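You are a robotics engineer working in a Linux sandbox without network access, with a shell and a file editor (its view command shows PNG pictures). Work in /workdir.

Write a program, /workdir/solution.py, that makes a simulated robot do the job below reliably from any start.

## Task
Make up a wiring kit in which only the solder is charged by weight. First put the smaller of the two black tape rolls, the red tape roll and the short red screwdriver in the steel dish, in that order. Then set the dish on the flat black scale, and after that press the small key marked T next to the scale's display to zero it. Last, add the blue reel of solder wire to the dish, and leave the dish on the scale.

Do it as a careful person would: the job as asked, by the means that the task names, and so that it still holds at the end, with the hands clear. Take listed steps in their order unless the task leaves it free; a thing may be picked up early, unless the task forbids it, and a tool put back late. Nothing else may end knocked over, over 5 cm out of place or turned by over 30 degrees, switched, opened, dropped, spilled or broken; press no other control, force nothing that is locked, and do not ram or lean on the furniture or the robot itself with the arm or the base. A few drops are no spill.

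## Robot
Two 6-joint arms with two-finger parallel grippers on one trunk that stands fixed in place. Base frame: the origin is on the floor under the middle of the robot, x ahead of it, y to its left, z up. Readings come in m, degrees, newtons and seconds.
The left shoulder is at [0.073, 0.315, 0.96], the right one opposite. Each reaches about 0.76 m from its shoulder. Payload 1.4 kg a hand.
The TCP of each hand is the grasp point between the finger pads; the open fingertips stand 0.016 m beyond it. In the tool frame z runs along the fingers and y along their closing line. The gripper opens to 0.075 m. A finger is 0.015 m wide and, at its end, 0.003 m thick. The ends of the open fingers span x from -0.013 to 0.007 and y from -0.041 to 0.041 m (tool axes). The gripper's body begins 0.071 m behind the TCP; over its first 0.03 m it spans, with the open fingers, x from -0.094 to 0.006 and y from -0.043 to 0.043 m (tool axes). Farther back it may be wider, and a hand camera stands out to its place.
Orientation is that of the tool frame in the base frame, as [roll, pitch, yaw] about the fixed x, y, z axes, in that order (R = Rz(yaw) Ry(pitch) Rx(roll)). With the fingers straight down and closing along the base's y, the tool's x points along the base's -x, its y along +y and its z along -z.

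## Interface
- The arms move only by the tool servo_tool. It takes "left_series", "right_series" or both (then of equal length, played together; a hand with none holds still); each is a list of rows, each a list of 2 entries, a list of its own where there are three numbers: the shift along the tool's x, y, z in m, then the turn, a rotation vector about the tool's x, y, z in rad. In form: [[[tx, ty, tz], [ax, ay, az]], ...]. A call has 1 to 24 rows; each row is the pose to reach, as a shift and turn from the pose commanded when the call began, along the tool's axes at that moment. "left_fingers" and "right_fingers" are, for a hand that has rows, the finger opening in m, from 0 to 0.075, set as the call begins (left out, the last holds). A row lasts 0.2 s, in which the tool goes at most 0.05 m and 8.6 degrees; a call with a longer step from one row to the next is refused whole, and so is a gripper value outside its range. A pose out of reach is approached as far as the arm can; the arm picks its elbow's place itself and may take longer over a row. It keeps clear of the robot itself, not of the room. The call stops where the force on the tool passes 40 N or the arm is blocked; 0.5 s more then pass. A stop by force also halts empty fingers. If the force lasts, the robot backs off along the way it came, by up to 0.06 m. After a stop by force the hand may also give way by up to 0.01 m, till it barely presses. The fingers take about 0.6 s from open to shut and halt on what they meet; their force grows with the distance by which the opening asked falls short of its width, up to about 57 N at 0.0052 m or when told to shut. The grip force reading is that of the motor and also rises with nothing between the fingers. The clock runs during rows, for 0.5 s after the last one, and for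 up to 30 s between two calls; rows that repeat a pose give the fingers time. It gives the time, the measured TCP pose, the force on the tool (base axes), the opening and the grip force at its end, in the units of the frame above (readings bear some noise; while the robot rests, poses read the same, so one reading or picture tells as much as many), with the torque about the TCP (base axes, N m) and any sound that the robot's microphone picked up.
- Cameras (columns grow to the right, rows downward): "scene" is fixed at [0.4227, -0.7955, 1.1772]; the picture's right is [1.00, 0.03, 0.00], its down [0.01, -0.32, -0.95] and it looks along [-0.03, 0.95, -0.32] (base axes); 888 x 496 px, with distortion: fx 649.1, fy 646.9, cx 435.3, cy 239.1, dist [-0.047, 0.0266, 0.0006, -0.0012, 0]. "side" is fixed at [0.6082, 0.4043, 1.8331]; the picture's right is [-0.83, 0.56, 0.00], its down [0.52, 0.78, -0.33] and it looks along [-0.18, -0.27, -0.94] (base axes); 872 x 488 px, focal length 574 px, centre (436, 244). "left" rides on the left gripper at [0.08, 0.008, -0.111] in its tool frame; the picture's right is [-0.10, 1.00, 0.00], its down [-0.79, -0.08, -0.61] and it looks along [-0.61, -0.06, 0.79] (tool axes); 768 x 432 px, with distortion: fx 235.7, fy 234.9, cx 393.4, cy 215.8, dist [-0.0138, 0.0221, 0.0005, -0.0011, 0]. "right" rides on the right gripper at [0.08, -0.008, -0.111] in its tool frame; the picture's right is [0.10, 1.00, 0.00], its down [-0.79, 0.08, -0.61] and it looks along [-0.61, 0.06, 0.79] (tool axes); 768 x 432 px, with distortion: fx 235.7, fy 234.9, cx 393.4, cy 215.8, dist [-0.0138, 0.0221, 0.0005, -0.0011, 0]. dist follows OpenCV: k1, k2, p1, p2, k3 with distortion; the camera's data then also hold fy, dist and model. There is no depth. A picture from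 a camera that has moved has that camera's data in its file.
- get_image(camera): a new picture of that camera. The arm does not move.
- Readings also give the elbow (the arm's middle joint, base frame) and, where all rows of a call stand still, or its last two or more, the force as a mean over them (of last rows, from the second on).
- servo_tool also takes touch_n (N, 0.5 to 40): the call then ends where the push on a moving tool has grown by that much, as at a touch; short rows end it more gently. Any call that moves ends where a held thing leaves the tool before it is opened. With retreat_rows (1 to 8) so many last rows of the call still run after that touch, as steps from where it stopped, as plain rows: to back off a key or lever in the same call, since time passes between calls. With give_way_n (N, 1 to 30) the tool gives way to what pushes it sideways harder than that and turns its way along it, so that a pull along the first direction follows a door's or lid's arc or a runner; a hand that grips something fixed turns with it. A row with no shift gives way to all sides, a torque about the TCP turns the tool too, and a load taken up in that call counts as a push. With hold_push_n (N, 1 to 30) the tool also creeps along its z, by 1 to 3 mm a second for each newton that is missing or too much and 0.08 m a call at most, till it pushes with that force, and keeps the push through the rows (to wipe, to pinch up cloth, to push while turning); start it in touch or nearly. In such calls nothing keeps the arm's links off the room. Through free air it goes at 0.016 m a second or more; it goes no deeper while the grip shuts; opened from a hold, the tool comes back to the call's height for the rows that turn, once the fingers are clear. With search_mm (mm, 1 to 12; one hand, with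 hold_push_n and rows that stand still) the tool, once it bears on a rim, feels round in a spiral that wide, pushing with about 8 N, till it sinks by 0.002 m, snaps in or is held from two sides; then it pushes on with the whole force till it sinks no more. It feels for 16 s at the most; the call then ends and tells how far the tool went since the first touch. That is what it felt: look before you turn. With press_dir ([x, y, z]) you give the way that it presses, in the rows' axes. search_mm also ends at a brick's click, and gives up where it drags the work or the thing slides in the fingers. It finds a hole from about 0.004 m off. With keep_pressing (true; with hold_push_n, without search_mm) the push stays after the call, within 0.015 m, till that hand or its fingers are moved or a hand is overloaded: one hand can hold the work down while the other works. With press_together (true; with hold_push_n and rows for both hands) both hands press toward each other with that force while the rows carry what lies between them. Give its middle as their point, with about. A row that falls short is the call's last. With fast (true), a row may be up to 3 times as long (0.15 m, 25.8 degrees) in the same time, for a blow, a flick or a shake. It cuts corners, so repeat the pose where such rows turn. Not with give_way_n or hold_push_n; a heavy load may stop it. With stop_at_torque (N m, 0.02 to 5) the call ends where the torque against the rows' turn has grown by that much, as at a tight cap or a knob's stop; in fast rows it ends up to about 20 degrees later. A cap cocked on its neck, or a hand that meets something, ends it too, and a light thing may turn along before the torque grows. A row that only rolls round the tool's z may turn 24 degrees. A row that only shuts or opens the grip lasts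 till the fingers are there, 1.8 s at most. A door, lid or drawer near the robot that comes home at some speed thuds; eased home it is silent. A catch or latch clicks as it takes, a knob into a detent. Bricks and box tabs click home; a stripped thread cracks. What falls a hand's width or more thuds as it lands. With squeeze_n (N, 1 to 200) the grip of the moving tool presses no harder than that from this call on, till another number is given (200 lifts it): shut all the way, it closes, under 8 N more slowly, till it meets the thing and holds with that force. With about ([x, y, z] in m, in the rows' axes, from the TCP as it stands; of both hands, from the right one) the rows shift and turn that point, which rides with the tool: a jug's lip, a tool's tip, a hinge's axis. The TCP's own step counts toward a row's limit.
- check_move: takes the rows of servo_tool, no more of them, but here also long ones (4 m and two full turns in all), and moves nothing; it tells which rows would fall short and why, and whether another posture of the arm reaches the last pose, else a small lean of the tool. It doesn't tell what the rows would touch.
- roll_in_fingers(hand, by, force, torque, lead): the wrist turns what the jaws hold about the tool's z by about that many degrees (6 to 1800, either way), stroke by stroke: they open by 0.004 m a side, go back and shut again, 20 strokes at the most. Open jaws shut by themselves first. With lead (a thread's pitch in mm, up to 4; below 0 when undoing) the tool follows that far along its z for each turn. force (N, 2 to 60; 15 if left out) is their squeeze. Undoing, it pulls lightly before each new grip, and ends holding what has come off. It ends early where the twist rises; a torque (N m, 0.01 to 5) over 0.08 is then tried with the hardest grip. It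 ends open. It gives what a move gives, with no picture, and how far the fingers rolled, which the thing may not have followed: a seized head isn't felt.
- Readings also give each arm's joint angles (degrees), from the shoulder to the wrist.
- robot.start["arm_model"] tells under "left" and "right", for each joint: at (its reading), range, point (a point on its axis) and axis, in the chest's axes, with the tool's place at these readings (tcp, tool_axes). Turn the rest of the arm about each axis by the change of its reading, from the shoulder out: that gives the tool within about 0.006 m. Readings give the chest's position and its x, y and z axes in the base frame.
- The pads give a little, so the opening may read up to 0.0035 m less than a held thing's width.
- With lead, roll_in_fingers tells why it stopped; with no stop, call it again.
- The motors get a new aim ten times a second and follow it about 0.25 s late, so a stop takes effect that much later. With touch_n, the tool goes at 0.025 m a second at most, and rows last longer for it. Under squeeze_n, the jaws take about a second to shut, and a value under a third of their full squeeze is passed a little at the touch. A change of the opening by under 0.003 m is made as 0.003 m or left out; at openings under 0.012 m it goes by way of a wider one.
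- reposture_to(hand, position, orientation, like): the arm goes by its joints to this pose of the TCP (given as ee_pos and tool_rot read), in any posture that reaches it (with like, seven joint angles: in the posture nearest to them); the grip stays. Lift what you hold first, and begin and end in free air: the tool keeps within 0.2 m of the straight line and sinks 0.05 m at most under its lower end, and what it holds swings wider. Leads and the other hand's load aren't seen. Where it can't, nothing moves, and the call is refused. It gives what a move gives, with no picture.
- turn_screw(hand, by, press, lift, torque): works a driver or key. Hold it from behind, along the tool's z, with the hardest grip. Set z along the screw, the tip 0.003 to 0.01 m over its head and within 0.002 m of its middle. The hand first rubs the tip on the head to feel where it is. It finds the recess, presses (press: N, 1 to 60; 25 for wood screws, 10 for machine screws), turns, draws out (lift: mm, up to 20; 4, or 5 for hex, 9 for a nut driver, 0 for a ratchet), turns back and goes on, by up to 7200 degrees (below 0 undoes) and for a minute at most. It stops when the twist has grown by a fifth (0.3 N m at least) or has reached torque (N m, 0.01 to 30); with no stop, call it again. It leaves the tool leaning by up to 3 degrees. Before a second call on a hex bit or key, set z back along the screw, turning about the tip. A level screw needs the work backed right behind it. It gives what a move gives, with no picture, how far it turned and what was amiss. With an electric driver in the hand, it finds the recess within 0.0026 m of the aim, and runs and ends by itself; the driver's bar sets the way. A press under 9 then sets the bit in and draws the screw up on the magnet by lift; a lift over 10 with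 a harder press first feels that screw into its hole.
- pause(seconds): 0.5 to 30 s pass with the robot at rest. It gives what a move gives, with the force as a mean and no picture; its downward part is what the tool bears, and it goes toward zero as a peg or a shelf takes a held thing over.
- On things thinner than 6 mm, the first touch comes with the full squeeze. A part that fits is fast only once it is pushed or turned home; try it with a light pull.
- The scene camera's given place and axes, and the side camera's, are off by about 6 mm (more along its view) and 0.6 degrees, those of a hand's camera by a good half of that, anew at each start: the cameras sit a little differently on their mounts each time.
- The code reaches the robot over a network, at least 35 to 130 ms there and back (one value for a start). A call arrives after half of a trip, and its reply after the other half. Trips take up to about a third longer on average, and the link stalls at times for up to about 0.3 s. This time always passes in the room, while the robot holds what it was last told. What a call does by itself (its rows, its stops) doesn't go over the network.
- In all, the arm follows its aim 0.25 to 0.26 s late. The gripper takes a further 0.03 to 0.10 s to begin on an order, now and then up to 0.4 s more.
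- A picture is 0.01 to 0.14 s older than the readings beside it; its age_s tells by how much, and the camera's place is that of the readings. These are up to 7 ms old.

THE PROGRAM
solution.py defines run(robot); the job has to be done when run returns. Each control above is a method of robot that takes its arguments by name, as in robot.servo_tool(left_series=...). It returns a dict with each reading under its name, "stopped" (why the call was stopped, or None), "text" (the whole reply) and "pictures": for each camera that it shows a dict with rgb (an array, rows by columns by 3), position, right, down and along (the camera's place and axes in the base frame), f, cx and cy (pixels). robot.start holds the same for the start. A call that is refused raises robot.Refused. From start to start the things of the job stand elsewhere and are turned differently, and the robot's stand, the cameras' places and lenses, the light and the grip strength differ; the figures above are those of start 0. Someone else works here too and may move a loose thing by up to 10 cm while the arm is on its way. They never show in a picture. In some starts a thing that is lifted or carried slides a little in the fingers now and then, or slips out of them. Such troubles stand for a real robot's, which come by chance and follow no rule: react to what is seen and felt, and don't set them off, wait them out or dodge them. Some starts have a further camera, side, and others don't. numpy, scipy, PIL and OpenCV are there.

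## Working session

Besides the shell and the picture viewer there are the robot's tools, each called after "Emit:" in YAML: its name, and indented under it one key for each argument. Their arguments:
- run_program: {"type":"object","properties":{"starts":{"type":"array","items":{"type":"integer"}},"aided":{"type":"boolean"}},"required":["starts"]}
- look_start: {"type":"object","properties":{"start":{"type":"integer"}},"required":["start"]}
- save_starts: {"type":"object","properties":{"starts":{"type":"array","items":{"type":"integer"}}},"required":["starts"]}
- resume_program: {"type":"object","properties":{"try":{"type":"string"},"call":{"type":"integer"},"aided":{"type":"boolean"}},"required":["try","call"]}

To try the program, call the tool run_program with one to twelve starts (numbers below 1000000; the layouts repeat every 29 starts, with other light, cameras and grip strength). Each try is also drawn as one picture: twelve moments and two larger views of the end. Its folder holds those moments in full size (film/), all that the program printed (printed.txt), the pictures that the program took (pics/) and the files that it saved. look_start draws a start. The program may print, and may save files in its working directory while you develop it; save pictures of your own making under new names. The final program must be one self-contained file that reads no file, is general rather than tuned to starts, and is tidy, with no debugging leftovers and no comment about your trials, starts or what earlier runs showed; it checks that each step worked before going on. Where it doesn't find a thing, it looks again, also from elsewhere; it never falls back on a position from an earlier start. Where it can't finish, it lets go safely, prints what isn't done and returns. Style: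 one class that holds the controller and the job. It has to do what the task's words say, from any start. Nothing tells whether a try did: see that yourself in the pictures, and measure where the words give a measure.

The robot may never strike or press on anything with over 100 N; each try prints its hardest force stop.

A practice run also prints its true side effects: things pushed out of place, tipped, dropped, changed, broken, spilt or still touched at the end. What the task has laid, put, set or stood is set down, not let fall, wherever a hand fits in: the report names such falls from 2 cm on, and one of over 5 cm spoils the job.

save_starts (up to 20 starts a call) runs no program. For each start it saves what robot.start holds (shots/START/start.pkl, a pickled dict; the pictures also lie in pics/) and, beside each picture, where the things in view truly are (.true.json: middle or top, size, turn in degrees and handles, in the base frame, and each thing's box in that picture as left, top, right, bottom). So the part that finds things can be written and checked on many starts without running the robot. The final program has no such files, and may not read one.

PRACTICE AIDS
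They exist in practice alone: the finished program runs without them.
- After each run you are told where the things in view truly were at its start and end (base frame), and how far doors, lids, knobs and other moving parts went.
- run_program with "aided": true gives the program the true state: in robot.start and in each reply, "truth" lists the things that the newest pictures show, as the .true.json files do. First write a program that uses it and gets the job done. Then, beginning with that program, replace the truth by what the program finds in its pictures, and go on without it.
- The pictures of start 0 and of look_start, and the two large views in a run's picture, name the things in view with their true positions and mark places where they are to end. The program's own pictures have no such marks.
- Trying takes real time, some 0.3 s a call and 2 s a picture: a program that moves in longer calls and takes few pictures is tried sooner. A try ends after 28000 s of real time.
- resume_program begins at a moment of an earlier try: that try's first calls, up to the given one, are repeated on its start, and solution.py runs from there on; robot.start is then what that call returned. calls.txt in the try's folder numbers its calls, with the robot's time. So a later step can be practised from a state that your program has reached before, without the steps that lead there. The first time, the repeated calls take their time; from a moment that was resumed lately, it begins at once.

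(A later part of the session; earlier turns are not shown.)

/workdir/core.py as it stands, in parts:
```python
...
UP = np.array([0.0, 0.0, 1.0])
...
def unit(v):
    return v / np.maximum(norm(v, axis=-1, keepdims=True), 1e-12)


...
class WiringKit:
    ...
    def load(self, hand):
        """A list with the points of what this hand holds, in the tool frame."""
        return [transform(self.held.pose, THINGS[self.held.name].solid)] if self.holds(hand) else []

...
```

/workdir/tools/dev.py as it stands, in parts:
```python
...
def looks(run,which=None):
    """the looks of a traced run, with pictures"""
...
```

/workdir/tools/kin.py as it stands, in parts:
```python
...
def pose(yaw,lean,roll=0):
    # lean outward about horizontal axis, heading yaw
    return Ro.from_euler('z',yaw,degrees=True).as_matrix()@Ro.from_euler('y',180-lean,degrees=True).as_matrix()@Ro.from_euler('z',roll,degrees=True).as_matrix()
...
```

```bash
cd /workdir && cat > tools/rel.py <<'EOF'
import sys,pickle,numpy as np
# rel.py run...: calls at which things moved within the dish
from scipy.spatial.transform import Rotation as Rot
for run in sys.argv[1:]:
    L=pickle.load(open(f'/workdir/runs/{run}/log.pkl','rb')); last={}; out=[]
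    for i,(n,k,r) in enumerate(L):
        T={}
        for t in r.get('truth') or []:
            nm=t['name']
            if nm=='insulating tape': nm='black' if min(sorted(t['size'])[1:])<0.05 else 'red'
            T[{'short screwdriver':'driver','solder reel':'reel','steel parts dish':'dish'}.get(nm,nm)]=t
        if 'dish' not in T: continue
        D=np.array(T['dish']['centre']); R=Rot.from_euler('z',T['dish'].get('yaw',0),degrees=True).as_matrix(); ch=[]
        for m in('black','red','driver','reel'):
            if m not in T: continue
            c=(np.array(T[m]['centre'])-D)@R*1e3
            if m in last and np.linalg.norm(last[m][:2])<60 and last[m][2]<24 and np.linalg.norm(c-last[m])>9: ch.append(f'{m}{(c-last[m]).round().astype(int).tolist()}')
            last[m]=c
        h='left' if 'left_series' in k else 'right'
        if ch: out.append(f'#{i} n{len(k.get(h+"_series",[]))} g{r.get(h+"_finger_gap")} t{T["dish"]["tilt"]} z{D[2]:.3f} '+' '.join(ch))
    print(run); [print('   ',o) for o in out[:6]]
EOF
python3 tools/rel.py 023_start75 023_start86 023_start87 023_start80 023_start76 023_start81 023_start82 022_start7{1,4,8,9} 022_start85
```

```text
023_start75
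    #64 n2 g0.0446 t2 z0.783 black[1, -2, -11]
    #156 n1 g0.012 t2 z0.783 driver[17, -15, 1]
    #157 n1 g0.0083 t2 z0.783 driver[16, -9, -17]
    #178 n1 g0.0145 t2 z0.783 red[14, -14, -1]
    #241 n19 g0.0044 t2 z0.846 reel[-140, -104, 82]
    #255 n22 g0.0039 t11 z0.927 red[-11, -7, -1] driver[-9, -9, -4]
023_start86
    #62 n2 g0.0444 t2 z0.783 black[0, 0, -9]
    #94 n2 g0.0549 t2 z0.783 red[0, 0, -9]
    #143 n1 g0.008 t2 z0.783 driver[35, -15, -7]
    #144 n1 g0.0032 t4 z0.784 driver[14, -6, -1]
    #148 n17 g0.0032 t3 z0.848 reel[-59, -127, 72]
    #161 n1 g0.0301 t0 z0.799 driver[-10, 3, -6]
023_start87
    #64 n2 g0.044 t2 z0.783 black[-1, 1, -10]
    #98 n2 g0.056 t2 z0.783 red[0, 0, -10]
    #156 n1 g0.0025 t3 z0.783 driver[41, -22, -18]
    #366 n1 g0.0025 t4 z0.802 red[2, 10, 2] driver[12, -3, -2]
023_start80
    #65 n2 g0.0437 t2 z0.783 black[0, 0, -11]
    #105 n2 g0.0545 t2 z0.783 red[0, -1, -10]
    #165 n1 g0.0037 t4 z0.784 black[10, -2, 1]
023_start76
    #75 n2 g0.0445 t2 z0.783 black[0, 2, -13]
    #101 n2 g0.0559 t2 z0.783 red[0, -2, -9]
    #169 n1 g0.0125 t2 z0.783 driver[-7, -6, 0]
023_start81
    #65 n2 g0.0446 t2 z0.783 black[0, 1, -9]
023_start82
022_start71
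    #64 n2 g0.0437 t2 z0.783 black[-1, -1, -10]
022_start74
    #69 n2 g0.0436 t2 z0.783 black[0, -1, -10]
    #99 n2 g0.0558 t2 z0.783 red[0, 0, -9]
    #150 n1 g0.0036 t4 z0.784 black[11, -1, 1]
022_start78
    #64 n2 g0.0446 t3 z0.783 black[0, -1, -10]
    #167 n18 g0.0023 t2 z0.843 reel[-152, -63, 84]
022_start79
    #77 n1 g0.0554 t2 z0.783 black[1, 1, -11]
022_start85
    #69 n2 g0.0441 t2 z0.783 black[0, -1, -10]
```

```bash
cd /workdir && cat > tools/seat.py <<'EOF'
import sys; sys.path[:0]=['/workdir/tools']
from dev import *
# the screwdriver's seat just before the dish is taken: bulb relative to the red roll (along, across), heights
for d in sorted(sum((glob.glob(f'/workdir/runs/{a}*/looks.pkl') for a in sys.argv[1:]),[])):
    run=d.split('/')[-2]; Ls=pickle.load(open(d,'rb'))
    j=[i for i,v in enumerate(Ls) if v['held'] and v['held'].name=='screwdriver']
    if not j or len(Ls)<j[-1]+3: continue
    def st(T):
        s=T['short screwdriver']; r=np.array(T['red tape']['centre']); b=np.array(T['black tape']['centre']); D=np.array(T['steel parts dish']['centre'])
        ax=unit((b-r)*[1,1,0]); c=np.array(s['centre'])-r
        return f"mid {c@ax*1e3:3.0f},{np.cross(UP,ax)@c*1e3:3.0f} z{(s['centre'][2]-D[2])*1e3:+.0f} t{s['tilt']} size {np.round(np.array(s['size'])*1e3).astype(int).tolist()} rolls {norm(b-r)*1e3:.0f}"
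    g=Ls[j[-1]]; z=g['held'].pose[:3,0]; 
    lo=[l for l in open(d[:-9]+'log.txt') if ' lower ' in l and int(l[1:].split()[0])>g['call']][0].split()[-1]
    print(run,f'held {float(lo)*1e3:.0f} gap {g["gap"]}',st(Ls[j[-1]+1]['truth']),'| end',st(Ls[-1]['truth'])[:22])
EOF
python3 tools/seat.py 019 022 023
```

```text
019_start47 held 5 gap 0.0249 mid  36, -4 z+20 t84 size [27, 27, 94] rolls 52 | end mid  42,-39 z+4 t83 si
019_start60 held 6 gap 0.0241 mid  28,  1 z+20 t90 size [27, 27, 94] rolls 56 | end mid  27,  0 z+20 t92 s
019_start71 held 6 gap 0.0242 mid  28,  3 z+20 t90 size [27, 27, 94] rolls 57 | end mid  17, 10 z+37 t145 
019_start73 held 6 gap 0.024 mid  28,  2 z+20 t90 size [27, 27, 94] rolls 52 | end mid  28,  2 z+20 t92 s
019_start74 held 18 gap 0.0212 mid 106,122 z+2 t82 size [27, 27, 94] rolls 24 | end mid  55, 11 z+3 t83 si
019_start84 held 4 gap 0.0244 mid  31,  6 z+23 t94 size [27, 27, 94] rolls 55 | end mid  27,  4 z+20 t91 s
022_start71 held 3 gap 0.0249 mid  29, -2 z+20 t90 size [27, 27, 94] rolls 55 | end mid  27, -1 z+20 t92 s
022_start74 held 7 gap 0.0238 mid  35, -2 z+20 t86 size [27, 27, 94] rolls 53 | end mid  28,  3 z+20 t92 s
022_start78 held 5 gap 0.0254 mid  28, -4 z+20 t90 size [27, 27, 94] rolls 52 | end mid  28, -5 z+20 t92 s
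022_start79 held 8 gap 0.0248 mid  29, -4 z+20 t90 size [27, 27, 94] rolls 52 | end mid  27, -1 z+20 t92 s
022_start80 held 2 gap 0.0245 mid  28,  1 z+20 t90 size [27, 27, 94] rolls 50 | end mid  26,  9 z+21 t92 s
022_start85 held 6 gap 0.0238 mid  27,  3 z+21 t90 size [27, 27, 94] rolls 52 | end mid  27,  5 z+20 t92 s
022_start86 held 4 gap 0.0238 mid  27,  3 z+20 t90 size [27, 27, 94] rolls 55 | end mid  32,  0 z+16 t79 s
023_start75 held 8 gap 0.0242 mid  39,  0 z+20 t85 size [27, 27, 94] rolls 57 | end mid  27,-36 z+5 t95 si
023_start76 held 4 gap 0.0244 mid  35, -1 z+20 t85 size [27, 27, 94] rolls 53 | end mid  28, -3 z+20 t92 s
023_start80 held 5 gap 0.0255 mid  28,  0 z+20 t90 size [27, 27, 94] rolls 55 | end mid  28, -0 z+20 t92 s
023_start81 held 5 gap 0.0242 mid  33,  5 z+20 t86 size [27, 27, 94] rolls 51 | end mid  28,  5 z+20 t92 s
023_start82 held 5 gap 0.0245 mid  28, -4 z+20 t90 size [27, 27, 94] rolls 53 | end mid  28, -2 z+20 t92 s
023_start86 held 7 gap 0.0238 mid  42,  2 z+20 t85 size [27, 27, 94] rolls 59 | end mid  54,-37 z+4 t86 si
023_start87 held 7 gap 0.0238 mid  38,  1 z+20 t85 size [27, 27, 94] rolls 57 | end mid  51,-43 z+3 t83 si
```

```bash
cd /workdir && wc -l src/*.py && cat src/0_head.py src/a_geometry.py src/b_camera.py
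```

```text
   49 src/0_head.py
  145 src/a_geometry.py
  139 src/b_camera.py
  234 src/c_things.py
  224 src/f_motion.py
  173 src/g_plan.py
  274 src/h_job.py
 1238 total
"""Make up a wiring kit: fill the dish, set it on the scale, zero the scale, add the solder."""
from functools import partial
from types import SimpleNamespace as Record

import cv2
import numpy as np
from numpy.linalg import norm
from scipy import ndimage, sparse
from scipy.spatial import KDTree
from scipy.spatial.distance import cdist
from scipy.spatial.transform import Rotation

# The robot. Lengths are in metres.
SIDES = {"left": 1, "right": -1}
JOINTS = [0, 1, 3, 4, 5, 6]                     # the readings' third angle belongs to no joint
STRAIGHT_ELBOW = np.radians(28)                 # the least bend that is used
STIFFNESS = np.array([80, 80, 80, 10, 10, 10])  # of the joints, in N m per radian
OPEN = 0.075
FINGERTIPS = np.array([[0.006, -0.039, 0.016], [0.006, 0.039, 0.016]])      # as the hand's camera sees them, open
FINGER = [(0.016, -0.004, 0.003), (-0.004, -0.02, 0.008), (-0.035, -0.046, 0.017), (-0.047, -0.085, 0.02),
          (-0.066, -0.094, 0.024)]              # sections in the tool frame: z, far side's x, thickness
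FINGER_BACK = 0.006                             # x of the straight side, which faces the camera
PAD = np.array([-0.002, 0.0, 0.009])            # the point between the pads that is set on a thing's axis
UP = np.array([0.0, 0.0, 1.0])

# Expected spreads: joint offsets, joint sag, shift and turn of the camera on its mount; one pose; one ray.
ERROR_SPREAD = np.r_[np.radians([2.5] * 6 + [8] * 6), [0.004] * 3, np.radians([0.4] * 3)]
POSE_SPREAD = np.r_[[0.001] * 3, np.radians([0.15] * 3)]
RAY_NOISE = 0.0017

# Poses of the tools above all clutter: x, y, z, heading, lean, tilt.
PARKED = {"left": (0.24, 0.47, 1.0, 30, 0, 0), "right": (0.24, -0.47, 1.0, -30, 0, 0)}
SURVEY = {"left": [(0.38, 0.44, 0.97, 0, 3, 0), (0.49, 0.40, 0.99, -65, 2, -20), (0.40, 0.30, 0.97, -75, 0, -6),
                   (0.45, 0.30, 0.97, -5, 10, 0), (0.57, 0.30, 1.01, -75, 0, -30), (0.55, 0.27, 1.01, 70, 0, 28),
                   (0.41, 0.22, 0.97, 50, 0, 8), (0.42, 0.12, 0.98, -10, 14, -10), (0.44, 0.04, 0.98, -50, 26, 0),
                   (0.36, 0.06, 0.97, -90, 5, -4)],
          "right": [(0.38, -0.36, 0.98, 15, 2, 0), (0.42, -0.28, 0.99, 70, 0, 12), (0.44, -0.22, 0.98, 0, 10, -6),
                    (0.40, -0.20, 0.97, -55, 0, -6), (0.50, -0.10, 1.01, -45, 8, -26), (0.52, -0.12, 1.01, 85, 10, 26),
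                    (0.40, -0.04, 0.97, 10, 14, -8), (0.42, 0.06, 0.98, 50, 32, 0), (0.36, 0.0, 0.97, 100, 8, 12)]}
WORKSPACE = ((0.26, -0.48), (0.86, 0.56))       # corners of the area that is searched and mapped
HOVER = 0.045                                   # above its goal, where a hand takes a last look
GENTLE, FIRM = 0.012, 0.02                      # how far the command may lead a tool that bears on something
WAYPOINTS = 21
TRIES = 4
MISHAPS = 10                                    # so many, and the job is given up
NOMINAL_BENCH = 0.76                            # first guess of its height, measured in the survey



# ---------------------------------------------------------------- geometry

def unit(v):
    return v / np.maximum(norm(v, axis=-1, keepdims=True), 1e-12)


def skew(v):
    return np.cross(np.eye(3), v[..., None, :])


def make_pose(rotation, position):
    """4 x 4 poses from rotation matrices and positions; both may be stacks."""
    position = np.asarray(position, float)
    pose = np.zeros(np.broadcast_shapes(rotation.shape[:-2], position.shape[:-1]) + (4, 4))
    pose[..., :3, :3], pose[..., :3, 3], pose[..., 3, 3] = rotation, position, 1
    return pose


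def tool_pose(position, heading, lean=0, tilt=0):
    """Fingers down, their tips leaning out along the heading and tilted across it (degrees)."""
    angles = np.stack(np.broadcast_arrays(heading, -np.asarray(tilt), 180 - np.asarray(lean)), -1)
    rotation = Rotation.from_euler("ZXY", angles.reshape(-1, 3), degrees=True).as_matrix()
    return make_pose(rotation.reshape(angles.shape + (3,)), position)


def level_pose(position, turn=0):
    return tool_pose(position, turn, lean=180)


def shifted(pose, shift):
    return make_pose(pose[..., :3, :3], pose[..., :3, 3] + shift)


def difference(pose, other):
    """Shift and turn (base axes) that lead from other to pose."""
    turn = pose[..., :3, :3] @ np.swapaxes(other[..., :3, :3], -1, -2)
    turn = Rotation.from_matrix(turn.reshape(-1, 3, 3)).as_rotvec().reshape(turn.shape[:-1])
    return np.concatenate([pose[..., :3, 3] - other[..., :3, 3], turn], -1)


def nudged(pose, step):
    """The pose after a shift and turn as difference() gives them."""
    turn = Rotation.from_rotvec(step[..., 3:].reshape(-1, 3)).as_matrix()
    turn = turn.reshape(step.shape[:-1] + (3, 3))
    return make_pose(turn @ pose[..., :3, :3], pose[..., :3, 3] + step[..., :3])


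def blend(start, end, share):
    return nudged(start, share * difference(end, start))


def transform(pose, points):
    return points @ np.swapaxes(pose[..., :3, :3], -1, -2) + pose[..., None, :3, 3]


def direction(degrees):
    angle = np.radians(degrees)
    return np.stack([np.cos(angle), np.sin(angle), np.zeros_like(angle)], -1)


def bearing(vector):
    return np.degrees(np.arctan2(vector[..., 1], vector[..., 0]))


def wrapped(degrees):
    return (degrees + 180) % 360 - 180


def lattice(*axes):
    """All combinations of the values, one row each."""
    return np.stack(np.meshgrid(*axes, indexing="ij"), -1).reshape(-1, len(axes)).astype(float)


# -------------------------------------------------------------- kinematics

def read_arm(model, chest):
    """The six real joints of an arm as twists in the base frame."""
    points = transform(chest, np.array(model["point"])[JOINTS])
    axes = unit(np.array(model["axis"])[JOINTS] @ chest[:3, :3].T)
    twists = np.zeros((6, 4, 4))
    twists[:, :3, :3], twists[:, :3, 3] = skew(axes), np.cross(points, axes)
    tool = make_pose(Rotation.from_matrix(np.transpose(model["tool_axes"])).as_matrix(), model["tcp"])
    limits = np.radians(model["range"])[JOINTS]
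    limits[2, 0] = STRAIGHT_ELBOW
    return Record(points=points, axes=axes, twists=twists, tool=chest @ tool, limits=limits,
                  zero=np.radians(model["at"])[JOINTS])


def forward(arm, angles):
    """Tool pose, joint axes and joint points at these angles."""
    pose = np.broadcast_to(np.eye(4), angles.shape[:-1] + (4, 4))
    axes, points = [], []
    for joint, twist in enumerate(arm.twists):
        axes.append(pose[..., :3, :3] @ arm.axes[joint])
        points.append(pose[..., :3, :3] @ arm.points[joint] + pose[..., :3, 3])
        turn = (angles[..., joint] - arm.zero[joint])[..., None, None]
        pose = pose @ (np.eye(4) + np.sin(turn) * twist + (1 - np.cos(turn)) * twist @ twist)
    return pose @ arm.tool, np.stack(axes, -2), np.stack(points, -2)


def inverse(arm, poses):
    """Joint angles for the poses, and the degrees left to the nearest limit (below 0: out of reach)."""
    angles = np.zeros(poses.shape[:-2] + (6,)) + np.radians([0, 40, 80, 40, 90, 0])
    azimuth = bearing(poses[..., :3, 3] - arm.points[0])
    angles[..., 0] = np.radians(azimuth) * arm.axes[0, 2]
    angles[..., 5] = np.radians(wrapped(azimuth + 90 - bearing(poses[..., :3, 1]))) * (arm.axes[5] @ arm.tool[:3, 2])
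    for _ in range(12):
        pose, axes, points = forward(arm, angles)
        error = difference(poses, pose) * [1, 1, 1, 0.2, 0.2, 0.2]
        rows = np.concatenate([np.cross(axes, pose[..., None, :3, 3] - points), 0.2 * axes], -1)
        step = np.linalg.solve(rows @ np.swapaxes(rows, -1, -2) + 1e-5 * np.eye(6), rows @ error[..., None])[..., 0]
        step /= np.maximum(1, np.abs(step).max(-1, keepdims=True) / 0.5)
        angles = np.clip(angles + step, *arm.limits.T)
    margin = np.degrees(np.minimum(angles - arm.limits[:, 0], arm.limits[:, 1] - angles).min(-1))
    miss = norm(error, axis=-1)
    return angles, np.where(miss < 0.001, margin, -1000 * miss)


def joint_errors(arm, angles, errors):
    """How far the joints truly stand from their readings: an offset each, and sag under the arm's weight."""
    pose, axes, points = forward(arm, angles)
    forearm = 0.3 * points[..., 2, :] + 0.7 * points[..., 3, :]
    hand = 0.6 * points[..., 5, :] + 0.4 * pose[..., :3, 3]
    levers = np.stack([forearm] * 3 + [hand] * 3, -2) - points
    return errors[:6] + errors[6:12] * np.cross(axes, levers)[..., 2]


def load_sag(arm, angles, load):
    """How far the joints give under a load that rides with the tool."""
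    pose, axes, points = forward(arm, angles)
    levers = (pose @ load.pose)[..., None, :3, 3] - points
    return -load.weight * np.cross(axes, levers)[..., 2] / STIFFNESS


def true_tool(arm, angles, reading, errors):
    """Where the tool truly is when it reads so."""
    actual = forward(arm, angles + joint_errors(arm, angles, errors))[0]
    return actual @ np.linalg.inv(forward(arm, angles)[0]) @ reading


def true_camera(arm, view, errors):
    mount = nudged(view.mount, errors[12:])
    return true_tool(arm, view.angles, view.reading, errors) @ mount


# ----------------------------------------------------------------- cameras

def camera_pose(shot):
    axes = np.transpose([shot["right"], shot["down"], shot["along"]])
    return make_pose(Rotation.from_matrix(axes).as_matrix(), shot["position"])


def project(view, points):
    """Pixels of points of the base frame; far outside the picture for points behind the camera."""
    local = np.float32(view.pose[:3, :3].T @ (points.reshape(-1, 3) - view.pose[:3, 3]).T)
    x, y = np.clip(local[:2] / np.maximum(local[2], 1e-4), -3, 3)
    k1, k2, p1, p2, k3 = view.dist.tolist()
    (fx, _, cx), (_, fy, cy), _ = view.lens.tolist()
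    r2 = x * x + y * y
    radial = 1 + r2 * (k1 + r2 * (k2 + r2 * k3)) + 2 * (p2 * x + p1 * y)
    return np.stack([fx * (x * radial + p2 * r2) + cx, fy * (y * radial + p1 * r2) + cy], -1).reshape(points.shape[:-1] + (2,))


def sight_lines(view, pixels):
    """Unit rays through the pixels, in the camera's axes."""
    flat = cv2.undistortPointsIter(np.array(pixels, float).reshape(-1, 1, 2), view.lens, view.dist,
                                   None, None, (cv2.TERM_CRITERIA_COUNT, 20, 0))[:, 0]
    return unit(np.c_[flat, np.ones(len(flat))])


def sample(image, pixels):
    """The image's values at a two-dimensional array of pixels; 0 outside it."""
    return cv2.remap(image, pixels, None, cv2.INTER_LINEAR)


def plane_grid(low, high, step, height):
    """Points of a level plane; x grows along the rows and y along the columns."""
    x, y = np.meshgrid(np.arange(low[0], high[0], step), np.arange(low[1], high[1], step))
    return np.stack([x, y, np.full_like(x, height)], -1)


def gripper_parts(gap):
    """Corners of the convex parts of the gripper, in the tool frame."""
    parts = [lattice([-0.094, FINGER_BACK], [-0.05, 0.05], [-0.064, -0.095]), lattice([-0.075, 0], [-0.034, 0.034], [-0.08, -0.16])]
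    for side in (-1, 1):
        sections = [lattice([far, FINGER_BACK], side * (gap / 2 + np.array([0, thick])), [z]) for z, far, thick in FINGER]
        parts += [np.concatenate(pair) for pair in zip(sections, sections[1:])]
    return parts


def clear_part(view, mount, parts):
    """Mask of the pixels that these convex parts, which ride with the tool, do not hide."""
    mask = np.ones(view.rgb.shape[:2], np.float32)
    for part in parts:
        corners = project(Record(pose=mount, lens=view.lens, dist=view.dist), part)
        cv2.fillConvexPoly(mask, cv2.convexHull(np.int32(corners.round())), 0)
    return cv2.erode(mask, np.ones((5, 5)))


def find_fingertips(views):
    """Rays to the tips of the open fingers, which are what stays dark in all pictures of one hand."""
    view, tips = views[0], []
    for expected in project(Record(pose=view.mount, lens=view.lens, dist=view.dist), FINGERTIPS):
        left, top = expected.astype(int) - 22
        patch = np.percentile([each.rgb[top:top + 45, left:left + 45].max(2) for each in views], 80, axis=0)
        patch = cv2.resize(patch, None, fx=4, fy=4, interpolation=cv2.INTER_CUBIC)
        dark = patch < (np.percentile(patch, 3) + np.median(patch)) / 2
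        labels = ndimage.label(dark)[0]
        rows, columns = np.nonzero(labels == np.bincount(labels[-1][dark[-1]], minlength=2).argmax())
        end = rows <= rows.min() + 4
        tips.append([left + (columns[end].mean() - 1.5) / 4, top + (rows[end].mean() - 1.5) / 4])
    return sight_lines(view, tips)


def find_features(view, height):
    """SIFT features of the picture as seen from straight above, so that all views can be compared."""
    centre = view.pose[:3, 3]
    above = centre[2] - height
    step = 0.7 * above / view.lens[0, 0]
    grid = plane_grid(centre - 1.9 * above - 0.05, centre + 1.9 * above + 0.05, 10 * step, height)
    seen = grid[sample(view.clear, project(view, grid)) > 0]
    grid = plane_grid(seen.min(0), seen.max(0) + step, step, height)
    pixels = project(view, grid)
    plan = sample(cv2.cvtColor(view.rgb, cv2.COLOR_RGB2GRAY), pixels)
    usable = cv2.erode(sample(view.clear, pixels), np.ones((9, 9)))
    keys, looks = cv2.SIFT_create(2000, contrastThreshold=0.015).detectAndCompute(plan, np.uint8(usable > 0.99))
    if not keys:
        return Record(places=np.zeros((0, 3)), rays=np.zeros((0, 3)), looks=np.zeros((0, 128)))
    places = grid[0, 0] + np.array([[*np.subtract(key.pt, 0.25), 0] for key in keys]) * step
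    return Record(places=places, rays=sight_lines(view, project(view, places)),
                  looks=np.sqrt(looks / looks.sum(1, keepdims=True)))


def match_features(one, other):
    """Index pairs of features that look alike and fit one motion of the camera."""
    none = np.zeros((0, 2), int)
    if min(len(one.places), len(other.places)) < 15:
        return none
    likeness = one.looks @ other.looks.T
    likeness[cdist(one.places, other.places) > 0.12] = 0
    first, second = np.arange(len(likeness)), likeness.argmax(1)
    best, mutual = likeness.max(1), likeness.argmax(0)[second] == first
    likeness[first, second] = 0
    pairs = np.c_[first, second][mutual & (1 - best < 0.64 * (1 - likeness.max(1)))]
    if len(pairs) < 15:
        return none
    flat = [rays[:, :2] / rays[:, 2:] for rays in (one.rays[pairs[:, 0]], other.rays[pairs[:, 1]])]
    fits = cv2.findEssentialMat(*flat, np.eye(3), cv2.USAC_MAGSAC, 0.999, 0.005)[1]
    return pairs[fits.ravel() > 0] if fits is not None and fits.sum() >= 15 else none


def link_features(features):
    """For every feature, numbered through all pictures: its picture and its landmark (-1: none)."""
    starts = np.cumsum([0] + [len(found.places) for found in features])
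    links = np.concatenate([match_features(features[i], features[j]) + [starts[i], starts[j]]
                            for i in range(len(features)) for j in range(i)])
    graph = sparse.coo_matrix((np.ones(len(links)), links.T), shape=(starts[-1], starts[-1]))
    group = sparse.csgraph.connected_components(graph, directed=False)[1]
    picture = np.repeat(np.arange(len(features)), np.diff(starts))
    sightings = np.bincount(group)
    sound = (sightings > 1) & (sightings == np.bincount(np.unique(np.c_[group, picture], axis=0)[:, 0]))
    return picture, np.where(sound, np.cumsum(sound) - 1, -1)[group]


def ray_misfit(poses, rays, points):
    """Angles between rays and their points, in units of the pixel noise, with their slopes for camera and point."""
    offsets = points - poses[..., :3, 3]
    towards, seen = unit(offsets), (poses[..., :3, :3] @ rays[..., None])[..., 0]
    by_point = (np.eye(3) - towards[:, :, None] * towards[:, None, :]) / norm(offsets, axis=1)[:, None, None]
    by_camera = np.concatenate([-by_point, skew(seen)], 2)
    return (towards - seen) / RAY_NOISE, by_camera / RAY_NOISE, by_point / RAY_NOISE


def block_matrix(blocks, columns, count):
    """Sparse matrix with one block in each block row."""
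    rows, height, width = blocks.shape
    return sparse.bsr_matrix((blocks, columns, np.arange(rows + 1)), shape=(rows * height, count * width)).tocsr()


def slopes(function, at):
    value = function(at)
    return value, np.transpose([(function(at + step) - value) / 1e-6 for step in 1e-6 * np.eye(len(at))])
```

```bash
cd /workdir && cat src/c_things.py
```

```text
# ------------------------------------------------------------------ things

def ring(radius, count=24, depth=0.0):
    return radius * direction(np.arange(count) * 360 / count) - depth * UP


def patch(xs, ys):
    return lattice(xs, ys, [0])


def drum(radius, height):
    return np.concatenate([ring(share * radius, 40, depth) for share in (0.3, 0.7, 1) for depth in np.linspace(0, height, 5)])


def box_edge(half_x, half_y, corner, grow):
    """Points along the straight sides of a rectangle, moved outward by grow."""
    along = np.linspace(-1, 1, 5)
    return np.r_[patch(along * (half_x - corner), [-half_y - grow, half_y + grow]),
                 patch([-half_x - grow, half_x + grow], along * (half_y - corner))]


def handle_side(side, grow):
    """Points along one side of the screwdriver's handle, moved outward by grow."""
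    along, radius = np.array(HANDLE).T
    return np.c_[along, side * (radius + grow), 0 * along]


def cue(channel, absent, present, at, against=None):
    """Evidence for a thing: a channel's value at its points, or the contrast with other points."""
    return Record(channel=channel, middle=(absent + present) / 2, half=(present - absent) / 2, count=len(at),
                  points=at if against is None else np.r_[at, against])


def pale_ring(absent, present, radius, beside, sectors):
    """One cue for each sector of a ring that is paler than the ring beside it."""
    return [cue("light", absent, present, at, against)
            for at, against in zip(np.split(ring(radius), sectors), np.split(ring(beside), sectors))]


# A thing's origin is the middle of its top face; for the screwdriver, the thickest place of its handle's axis,
# with x toward the blade; for the scale, the middle of its display, with x toward the key. The reel's x points
# to where the stiff end of its wire stands out. A likeness over "sure" tells a thing from all else on the bench;
# one over "faint" shows that it lies, partly covered, in the dish.
HANDLE = [(-0.013, 0.0105), (-0.006, 0.013), (0.002, 0.0135), (0.010, 0.012), (0.018, 0.0095), (0.028, 0.0075),
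          (0.038, 0.0085)]                      # places along the screwdriver and its radius there
SHANK = [(0.048, 0.003), (0.056, 0.003), (0.064, 0.003), (0.072, 0.003)]
BUTT, FERRULE = -0.019, 0.044
SCALE_MIDDLE, SCALE_HALF = np.array([0.0, 0.0857, 0.0]), np.array([0.085, 0.11])
KEY = np.array([0.055, 0.0, 0.003])
DISH_RIM, DISH_FLOOR, DISH_DEPTH = 0.0745, 0.063, 0.028     # two radii, and from the rim down to the floor
DISH_HEIGHT, DISH_FLARE = 0.043, 20
WIRE = np.linspace([0.029, -0.0017, 0.003], [0.038, -0.010, 0.018], 15)
ROLL_SIDES = {"black tape": 50, "red tape": -55}            # degrees round the dish from its far side
THINGS = {
    "black tape": Record(radius=0.023, height=0.019, weight=0.2, turns=1, sure=0.56, faint=0.38, solid=drum(0.023, 0.019), cues=[
        cue("light", 0.0, 0.2, ring(0.0176, 16), ring(0.021, 16)),
        *pale_ring(0.03, 0.17, 0.0176, 0.021, 4), *pale_ring(0.0, 0.12, 0.0176, 0.0143, 2),
        cue("light", 0.8, 0.5, ring(0.021, 12)), cue("red", 0.4, 0.2, ring(0.021, 12))]),
    "red tape": Record(radius=0.0285, height=0.016, weight=0.2, turns=1, sure=0.48, faint=0.22, solid=drum(0.0285, 0.016), cues=[
        cue("red", 0.2, 0.5, ring(0.0235, 12)), cue("red", 0.0, 0.45, ring(0.0265), ring(0.0305)),
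        cue("red", 0.0, 0.45, ring(0.0215), ring(0.0172)), cue("red", 0.45, 0.25, ring(0.007, 6))]),
    "screwdriver": Record(radius=0.0135, height=0.0135, weight=0.4, turns=24, sure=0.6, faint=0.3, solid=np.concatenate(
        [ring(radius, 12)[:, [2, 0, 1]] + [along, 0, 0] for along, radius in HANDLE + SHANK]), cues=[
        cue("red", 0.2, 0.5, ring(0.007, 8)),
        cue("red", 0.2, 0.5, patch([0.02, 0.028, 0.036], [-0.003, 0.003])),
        cue("red", 0.2, 0.5, patch([-0.006, 0, 0.006], [-0.009])), cue("red", 0.2, 0.5, patch([-0.006, 0, 0.006], [0.009])),
        cue("red", 0.0, 0.55, handle_side(1, -0.002), handle_side(1, 0.003)),
        cue("red", 0.0, 0.55, handle_side(-1, -0.002), handle_side(-1, 0.003)),
        cue("red", 0.0, 0.55, patch([BUTT + 0.003], [-0.003, 0.003]), patch([BUTT - 0.008], [-0.003, 0.003])),
        cue("red", 0.0, 0.55, patch([FERRULE - 0.003], [-0.003, 0.003]), patch([FERRULE + 0.007], [-0.003, 0.003])),
        cue("thin", 0.02, 0.12, patch(np.arange(0.05, 0.071, 0.004), [0]))]),
    "reel": Record(radius=0.026, height=0.028, weight=1.1, turns=1, sure=0.58, faint=0.3, solid=np.r_[drum(0.026, 0.028), WIRE], cues=[
        cue("blue", 0.05, 0.25, ring(0.0215, 12)), cue("blue", 0.0, 0.3, ring(0.019), ring(0.015)),
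        cue("blue", 0.0, 0.3, ring(0.0245), ring(0.028)), cue("light", 0.6, 0.9, ring(0.0135, 8))]),
    "dish": Record(radius=DISH_RIM, height=DISH_HEIGHT, weight=3.9, turns=1, sure=0.56, solid=np.concatenate(
        [ring(DISH_RIM + share * (DISH_FLOOR - DISH_RIM), 120, share * DISH_DEPTH) for share in np.linspace(0, 1, 8)]
        + [ring(share * DISH_FLOOR, 150, DISH_HEIGHT) for share in (0.3, 0.65, 1)]), cues=[
        cue("edge", 0.0, 0.08, ring(DISH_RIM)), cue("across", 0.0, 0.2, ring(DISH_RIM - 0.002, 48), ring(DISH_RIM + 0.002, 48)),
        cue("edge", 0.0, 0.05, ring(DISH_RIM, 48), ring(DISH_RIM + 0.005, 48)),
        cue("edge", 0.0, 0.08, ring(DISH_FLOOR, 36, DISH_DEPTH)), cue("colour", 0.4, 0.2, ring(0.07, 16, 0.005))]),
    "scale": Record(radius=0.06, height=0.018, turns=36, sure=0.56, solid=SCALE_MIDDLE + patch(
        *[np.linspace(-half, half, 40) for half in SCALE_HALF]), cues=[
        cue("green", 0.0, 0.04, patch([-0.008, 0.008], [-0.008, 0.008])),
        cue("light", 0.0, 0.5, box_edge(0.03, 0.012, 0.003, -0.0012), box_edge(0.03, 0.012, 0.003, 0.0012)),
        cue("light", 0.0, 0.3, box_edge(0.03, 0.012, 0.005, -0.003), box_edge(0.03, 0.012, 0.005, 0.006)),
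        cue("light", 0.8, 0.5, patch([-0.06, -0.045, 0.04, 0.07], [0.02, 0.035])),
        cue("light", 0.0, 0.25, patch([-0.003, 0, 0.003], [0.0035]) + KEY, patch([-0.003, 0, 0.003], [0.012]) + KEY)]),
}


SCALE_OUTLINE = [cue("light", 0.0, 0.25, SCALE_MIDDLE + box_edge(*SCALE_HALF, 0.02, 0.005),
                     SCALE_MIDDLE + box_edge(*SCALE_HALF, 0.02, -0.005))]
KIT = ["black tape", "red tape", "screwdriver"]


def add_channels(view, bench):
    """Colour channels of a picture, balanced on the brightest part of the bench."""
    pixels = project(view, plane_grid(*WORKSPACE, 0.005, bench))
    colours = sample(view.rgb, pixels)[sample(view.clear, pixels) > 0.99].astype(np.float32)
    view.white = np.maximum(np.median(colours[colours.min(1) >= np.percentile(colours.min(1), 85)], axis=0), 120)
    tone = view.rgb / view.white
    red, green, blue = cv2.split(tone)
    most, least, light = tone.max(2), tone.min(2), np.sqrt(tone.mean(2))
    view.channels = {"light": light, "across": light,
                     "edge": np.hypot(cv2.Sobel(light, -1, 1, 0), cv2.Sobel(light, -1, 0, 1)) / 8,
                     "thin": cv2.dilate(np.abs(light - cv2.medianBlur(light, 5)), np.ones((2, 2))),
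                     "red": (red - green - 0.7 * np.abs(green - blue)) / (red + 0.12),
                     "blue": (blue - red) / (blue + 0.12), "colour": (most - least) / (most + 0.25),
                     "green": (green - (red + blue) / 2) / (green + 0.12) * (least > 0.6 * most)}


def view_worth(offsets):
    """How much a camera at these offsets from a thing tells about it: the nearer and steeper, the more."""
    distance = norm(offsets, axis=-1)
    return np.clip(offsets[..., 2] / distance - 0.3, 0, 1) * np.minimum(0.3 / distance, 1.5) ** 2


def likeness(cues, poses, views):
    """From 0 to 1: how well all the cues are met at each pose, over the views that show it."""
    met, seen = np.zeros((2, len(cues), len(poses)))
    for view in views:
        worth = view_worth(view.pose[:3, 3] - poses[:, :3, 3])
        near = np.flatnonzero(worth > 0.1)
        for index, each in enumerate(cues if len(near) else []):
            pixels = project(view, transform(poses[near], each.points))
            value, clear = sample(view.channels[each.channel], pixels), sample(view.clear, pixels) > 0.99
            if len(each.points) > each.count:
                value, clear = value[:, :each.count] - value[:, each.count:], clear[:, :each.count] & clear[:, each.count:]
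            value = np.abs(value) if each.channel == "across" else value
            met[index, near] += worth[near] * (clear * (0.5 + 0.5 * np.tanh((value - each.middle) / each.half))).mean(1)
            seen[index, near] += worth[near] * clear.mean(1)
    return np.exp(np.log((met + 0.01) / (seen + 0.08)).mean(0))


def refine(cues, pose, views, reach):
    """Climb to the best pose nearby; reach is the first step for each part of a shift and turn."""
    random = np.random.default_rng(0)
    for shrink in (1, 1, 0.6, 0.6, 0.4, 0.25, 0.15, 0.1):
        poses = np.r_[[pose], nudged(pose, shrink * random.uniform(-1, 1, (100, 6)) * reach)]
        scores = likeness(cues, poses, views)
        pose = poses[scores.argmax()]
    return pose, scores.max()


def region(low, high, heights):
    """The places to try in a search of a rectangle."""
    return lattice(np.arange(low[0], high[0], 0.003), np.arange(low[1], high[1], 0.003), heights)


def search(thing, views, places):
    """The best pose for a thing at or near these places, and its likeness there."""
    def scored(cues, poses):
        return np.concatenate([likeness(cues, part, views) for part in np.array_split(poses, len(poses) // 5000 + 1)])

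    places = places[np.argsort(-scored(thing.cues[:1], level_pose(places)))[:max(300, len(places) // 80)]]
    poses = level_pose(places[:, None], np.arange(thing.turns) * 360 / thing.turns).reshape(-1, 4, 4)
    scores, found = scored(thing.cues, poses), []
    for _ in range(3):
        best = poses[scores.argmax()]
        found.append(refine(thing.cues, best, views, [0.002, 0.002, 0, 0, 0, 0.09 * (thing.turns > 1)]))
        scores[norm(difference(poses, best) * [1, 1, 1, 0, 0, 0.02], axis=1) < 0.014] = 0
    pose, score = max(found, key=lambda candidate: candidate[1])
    if thing is THINGS["reel"]:
        poses = level_pose(pose[:3, 3], np.arange(0, 360, 3))
        pose = poses[likeness([cue("thin", 0.02, 0.12, WIRE)], poses, views).argmax()]
    return pose, score


def shows_zero(scale, view):
    """Whether the writing on the display is as narrow as "0 g": ink beside its middle, none toward its ends."""
    pose, score = refine(THINGS["scale"].cues, scale, [view], [0.002, 0.002, 0, 0, 0, 0.03])
    face = plane_grid((-0.027, -0.0075), (0.027, 0.0075), 0.0005, 0)
    light = sample(view.channels["light"], project(view, transform(pose, face)))
    ink = cv2.morphologyEx(light, cv2.MORPH_BLACKHAT, np.ones((1, 11))).mean(0)
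    middle, ends = ([ink[np.abs(face[0, :, 0] - side * place) < half].mean() for side in (-1, 1)]
                    for place, half in ((0.009, 0.005), (0.022, 0.004)))
    return score > 0.5 and min(middle) > 0.04 and max(ends) < 0.2 * min(middle)


# ----------------------------------------------------------------- clutter

def clutter_votes(view):
    """For each pixel, a little above 0 where something stands in the way and down to -1 where the bench is bare."""
    tone = view.rgb / view.white
    pale = np.clip((tone.min(2) - 0.4) / 0.2, 0, 1) * np.clip((tone.min(2) / (tone.max(2) + 1e-3) - 0.6) / 0.15, 0, 1)
    small = cv2.resize(view.rgb, None, fx=0.25, fy=0.25, interpolation=cv2.INTER_AREA)
    ground = cv2.resize(cv2.medianBlur(small, 27), view.rgb.shape[1::-1]) / view.white
    even = np.clip(2 - np.abs(np.sqrt(tone) - np.sqrt(ground)).max(2) / 0.1, 0, 1)
    bare = np.float32(np.maximum(pale, even * np.where(ground.max(2) > 0.4, 1, 0.35)))
    bare = cv2.dilate(cv2.erode(bare, np.ones((5, 5))), np.ones((3, 3)))
    return (0.2 - 1.2 * bare) * view.clear


def find_clutter(views, bench):
    """Points that fill whatever stands on the bench: the space through which no picture shows it bare."""
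    cells = np.float32(plane_grid(*WORKSPACE, 0.004, bench) + np.arange(0.004, 0.16, 0.005)[:, None, None, None] * UP)
    rows = cells.reshape(-1, cells.shape[2], 3)
    filled = sum(sample(clutter_votes(view), project(view, rows)) for view in views).reshape(cells.shape[:3]) > 0.7
    cores = ndimage.binary_erosion(filled[6:], np.ones((1, 3, 3)))      # thin streaks over low things have none
    filled[6:] = ndimage.binary_dilation(cores, np.ones((3, 3, 3)), iterations=3, mask=filled[6:])
    labels = ndimage.label(filled, np.ones((3, 3, 3)))[0]
    sizes = np.bincount(labels.ravel())[labels] * filled
    real = sizes > np.where(np.isin(labels, labels[:6]), 20, 250)       # a small speck must stand on the bench
    points = cells[np.logical_or.accumulate(real[::-1])[::-1]]
    tall = points[points[:, 2] > bench + 0.145]                         # may go on above the mapped space
    return np.concatenate([points] + [tall + rise * UP for rise in np.arange(0.02, 0.15, 0.02)])


def fence_behind(scale, outward):
    """Points for a wall beyond the scale's far, outer edges; a pale wall does not show in the clutter."""
    middle = transform(scale, SCALE_MIDDLE[None])[0]
    offsets = lattice(np.arange(0.02, 0.22, 0.01), outward * np.arange(0.05, 0.22, 0.01), np.arange(0, 0.24, 0.01))
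    return middle + offsets[(np.abs(offsets @ scale[:3, :2]) > SCALE_HALF + 0.005).any(1)]


def gripper_outline(gap):
    """Points on the fingers, the body and the camera, in the tool frame."""
    parts = [lattice(np.linspace(-0.094, FINGER_BACK, 6), np.linspace(-0.05, 0.05, 6), [-0.064]),
             lattice([-0.08, -0.044, -0.005], [-0.036, 0, 0.036], [-0.1, -0.14, -0.18]),
             lattice([0.066, 0.083, 0.103], [-0.025, 0, 0.025], [-0.098, -0.117, -0.136]), lattice([0.025, 0.045], [0], [-0.12])]
    ends, fars, thicks = np.array(FINGER[::-1]).T
    for z in (0.016, 0.009, 0.002, -0.006, -0.015, -0.025, -0.036, -0.047):
        outer = gap / 2 + np.interp(z, ends, thicks)
        parts.append(lattice(np.linspace(np.interp(z, ends, fars), FINGER_BACK, 3), [-outer, outer], [z]))
    return np.concatenate(parts)


def crowding(poses, outline, obstacles, bench, margin):
    """For each pose of the tool and each point of its outline, how far it comes within the margin of anything."""
    points = transform(poses, outline)
    distance = np.minimum(obstacles.query(points, distance_upper_bound=np.max(margin))[0], points[..., 2] - bench + 0.006)
    return np.maximum(1 - distance / margin, 0) ** 3
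```

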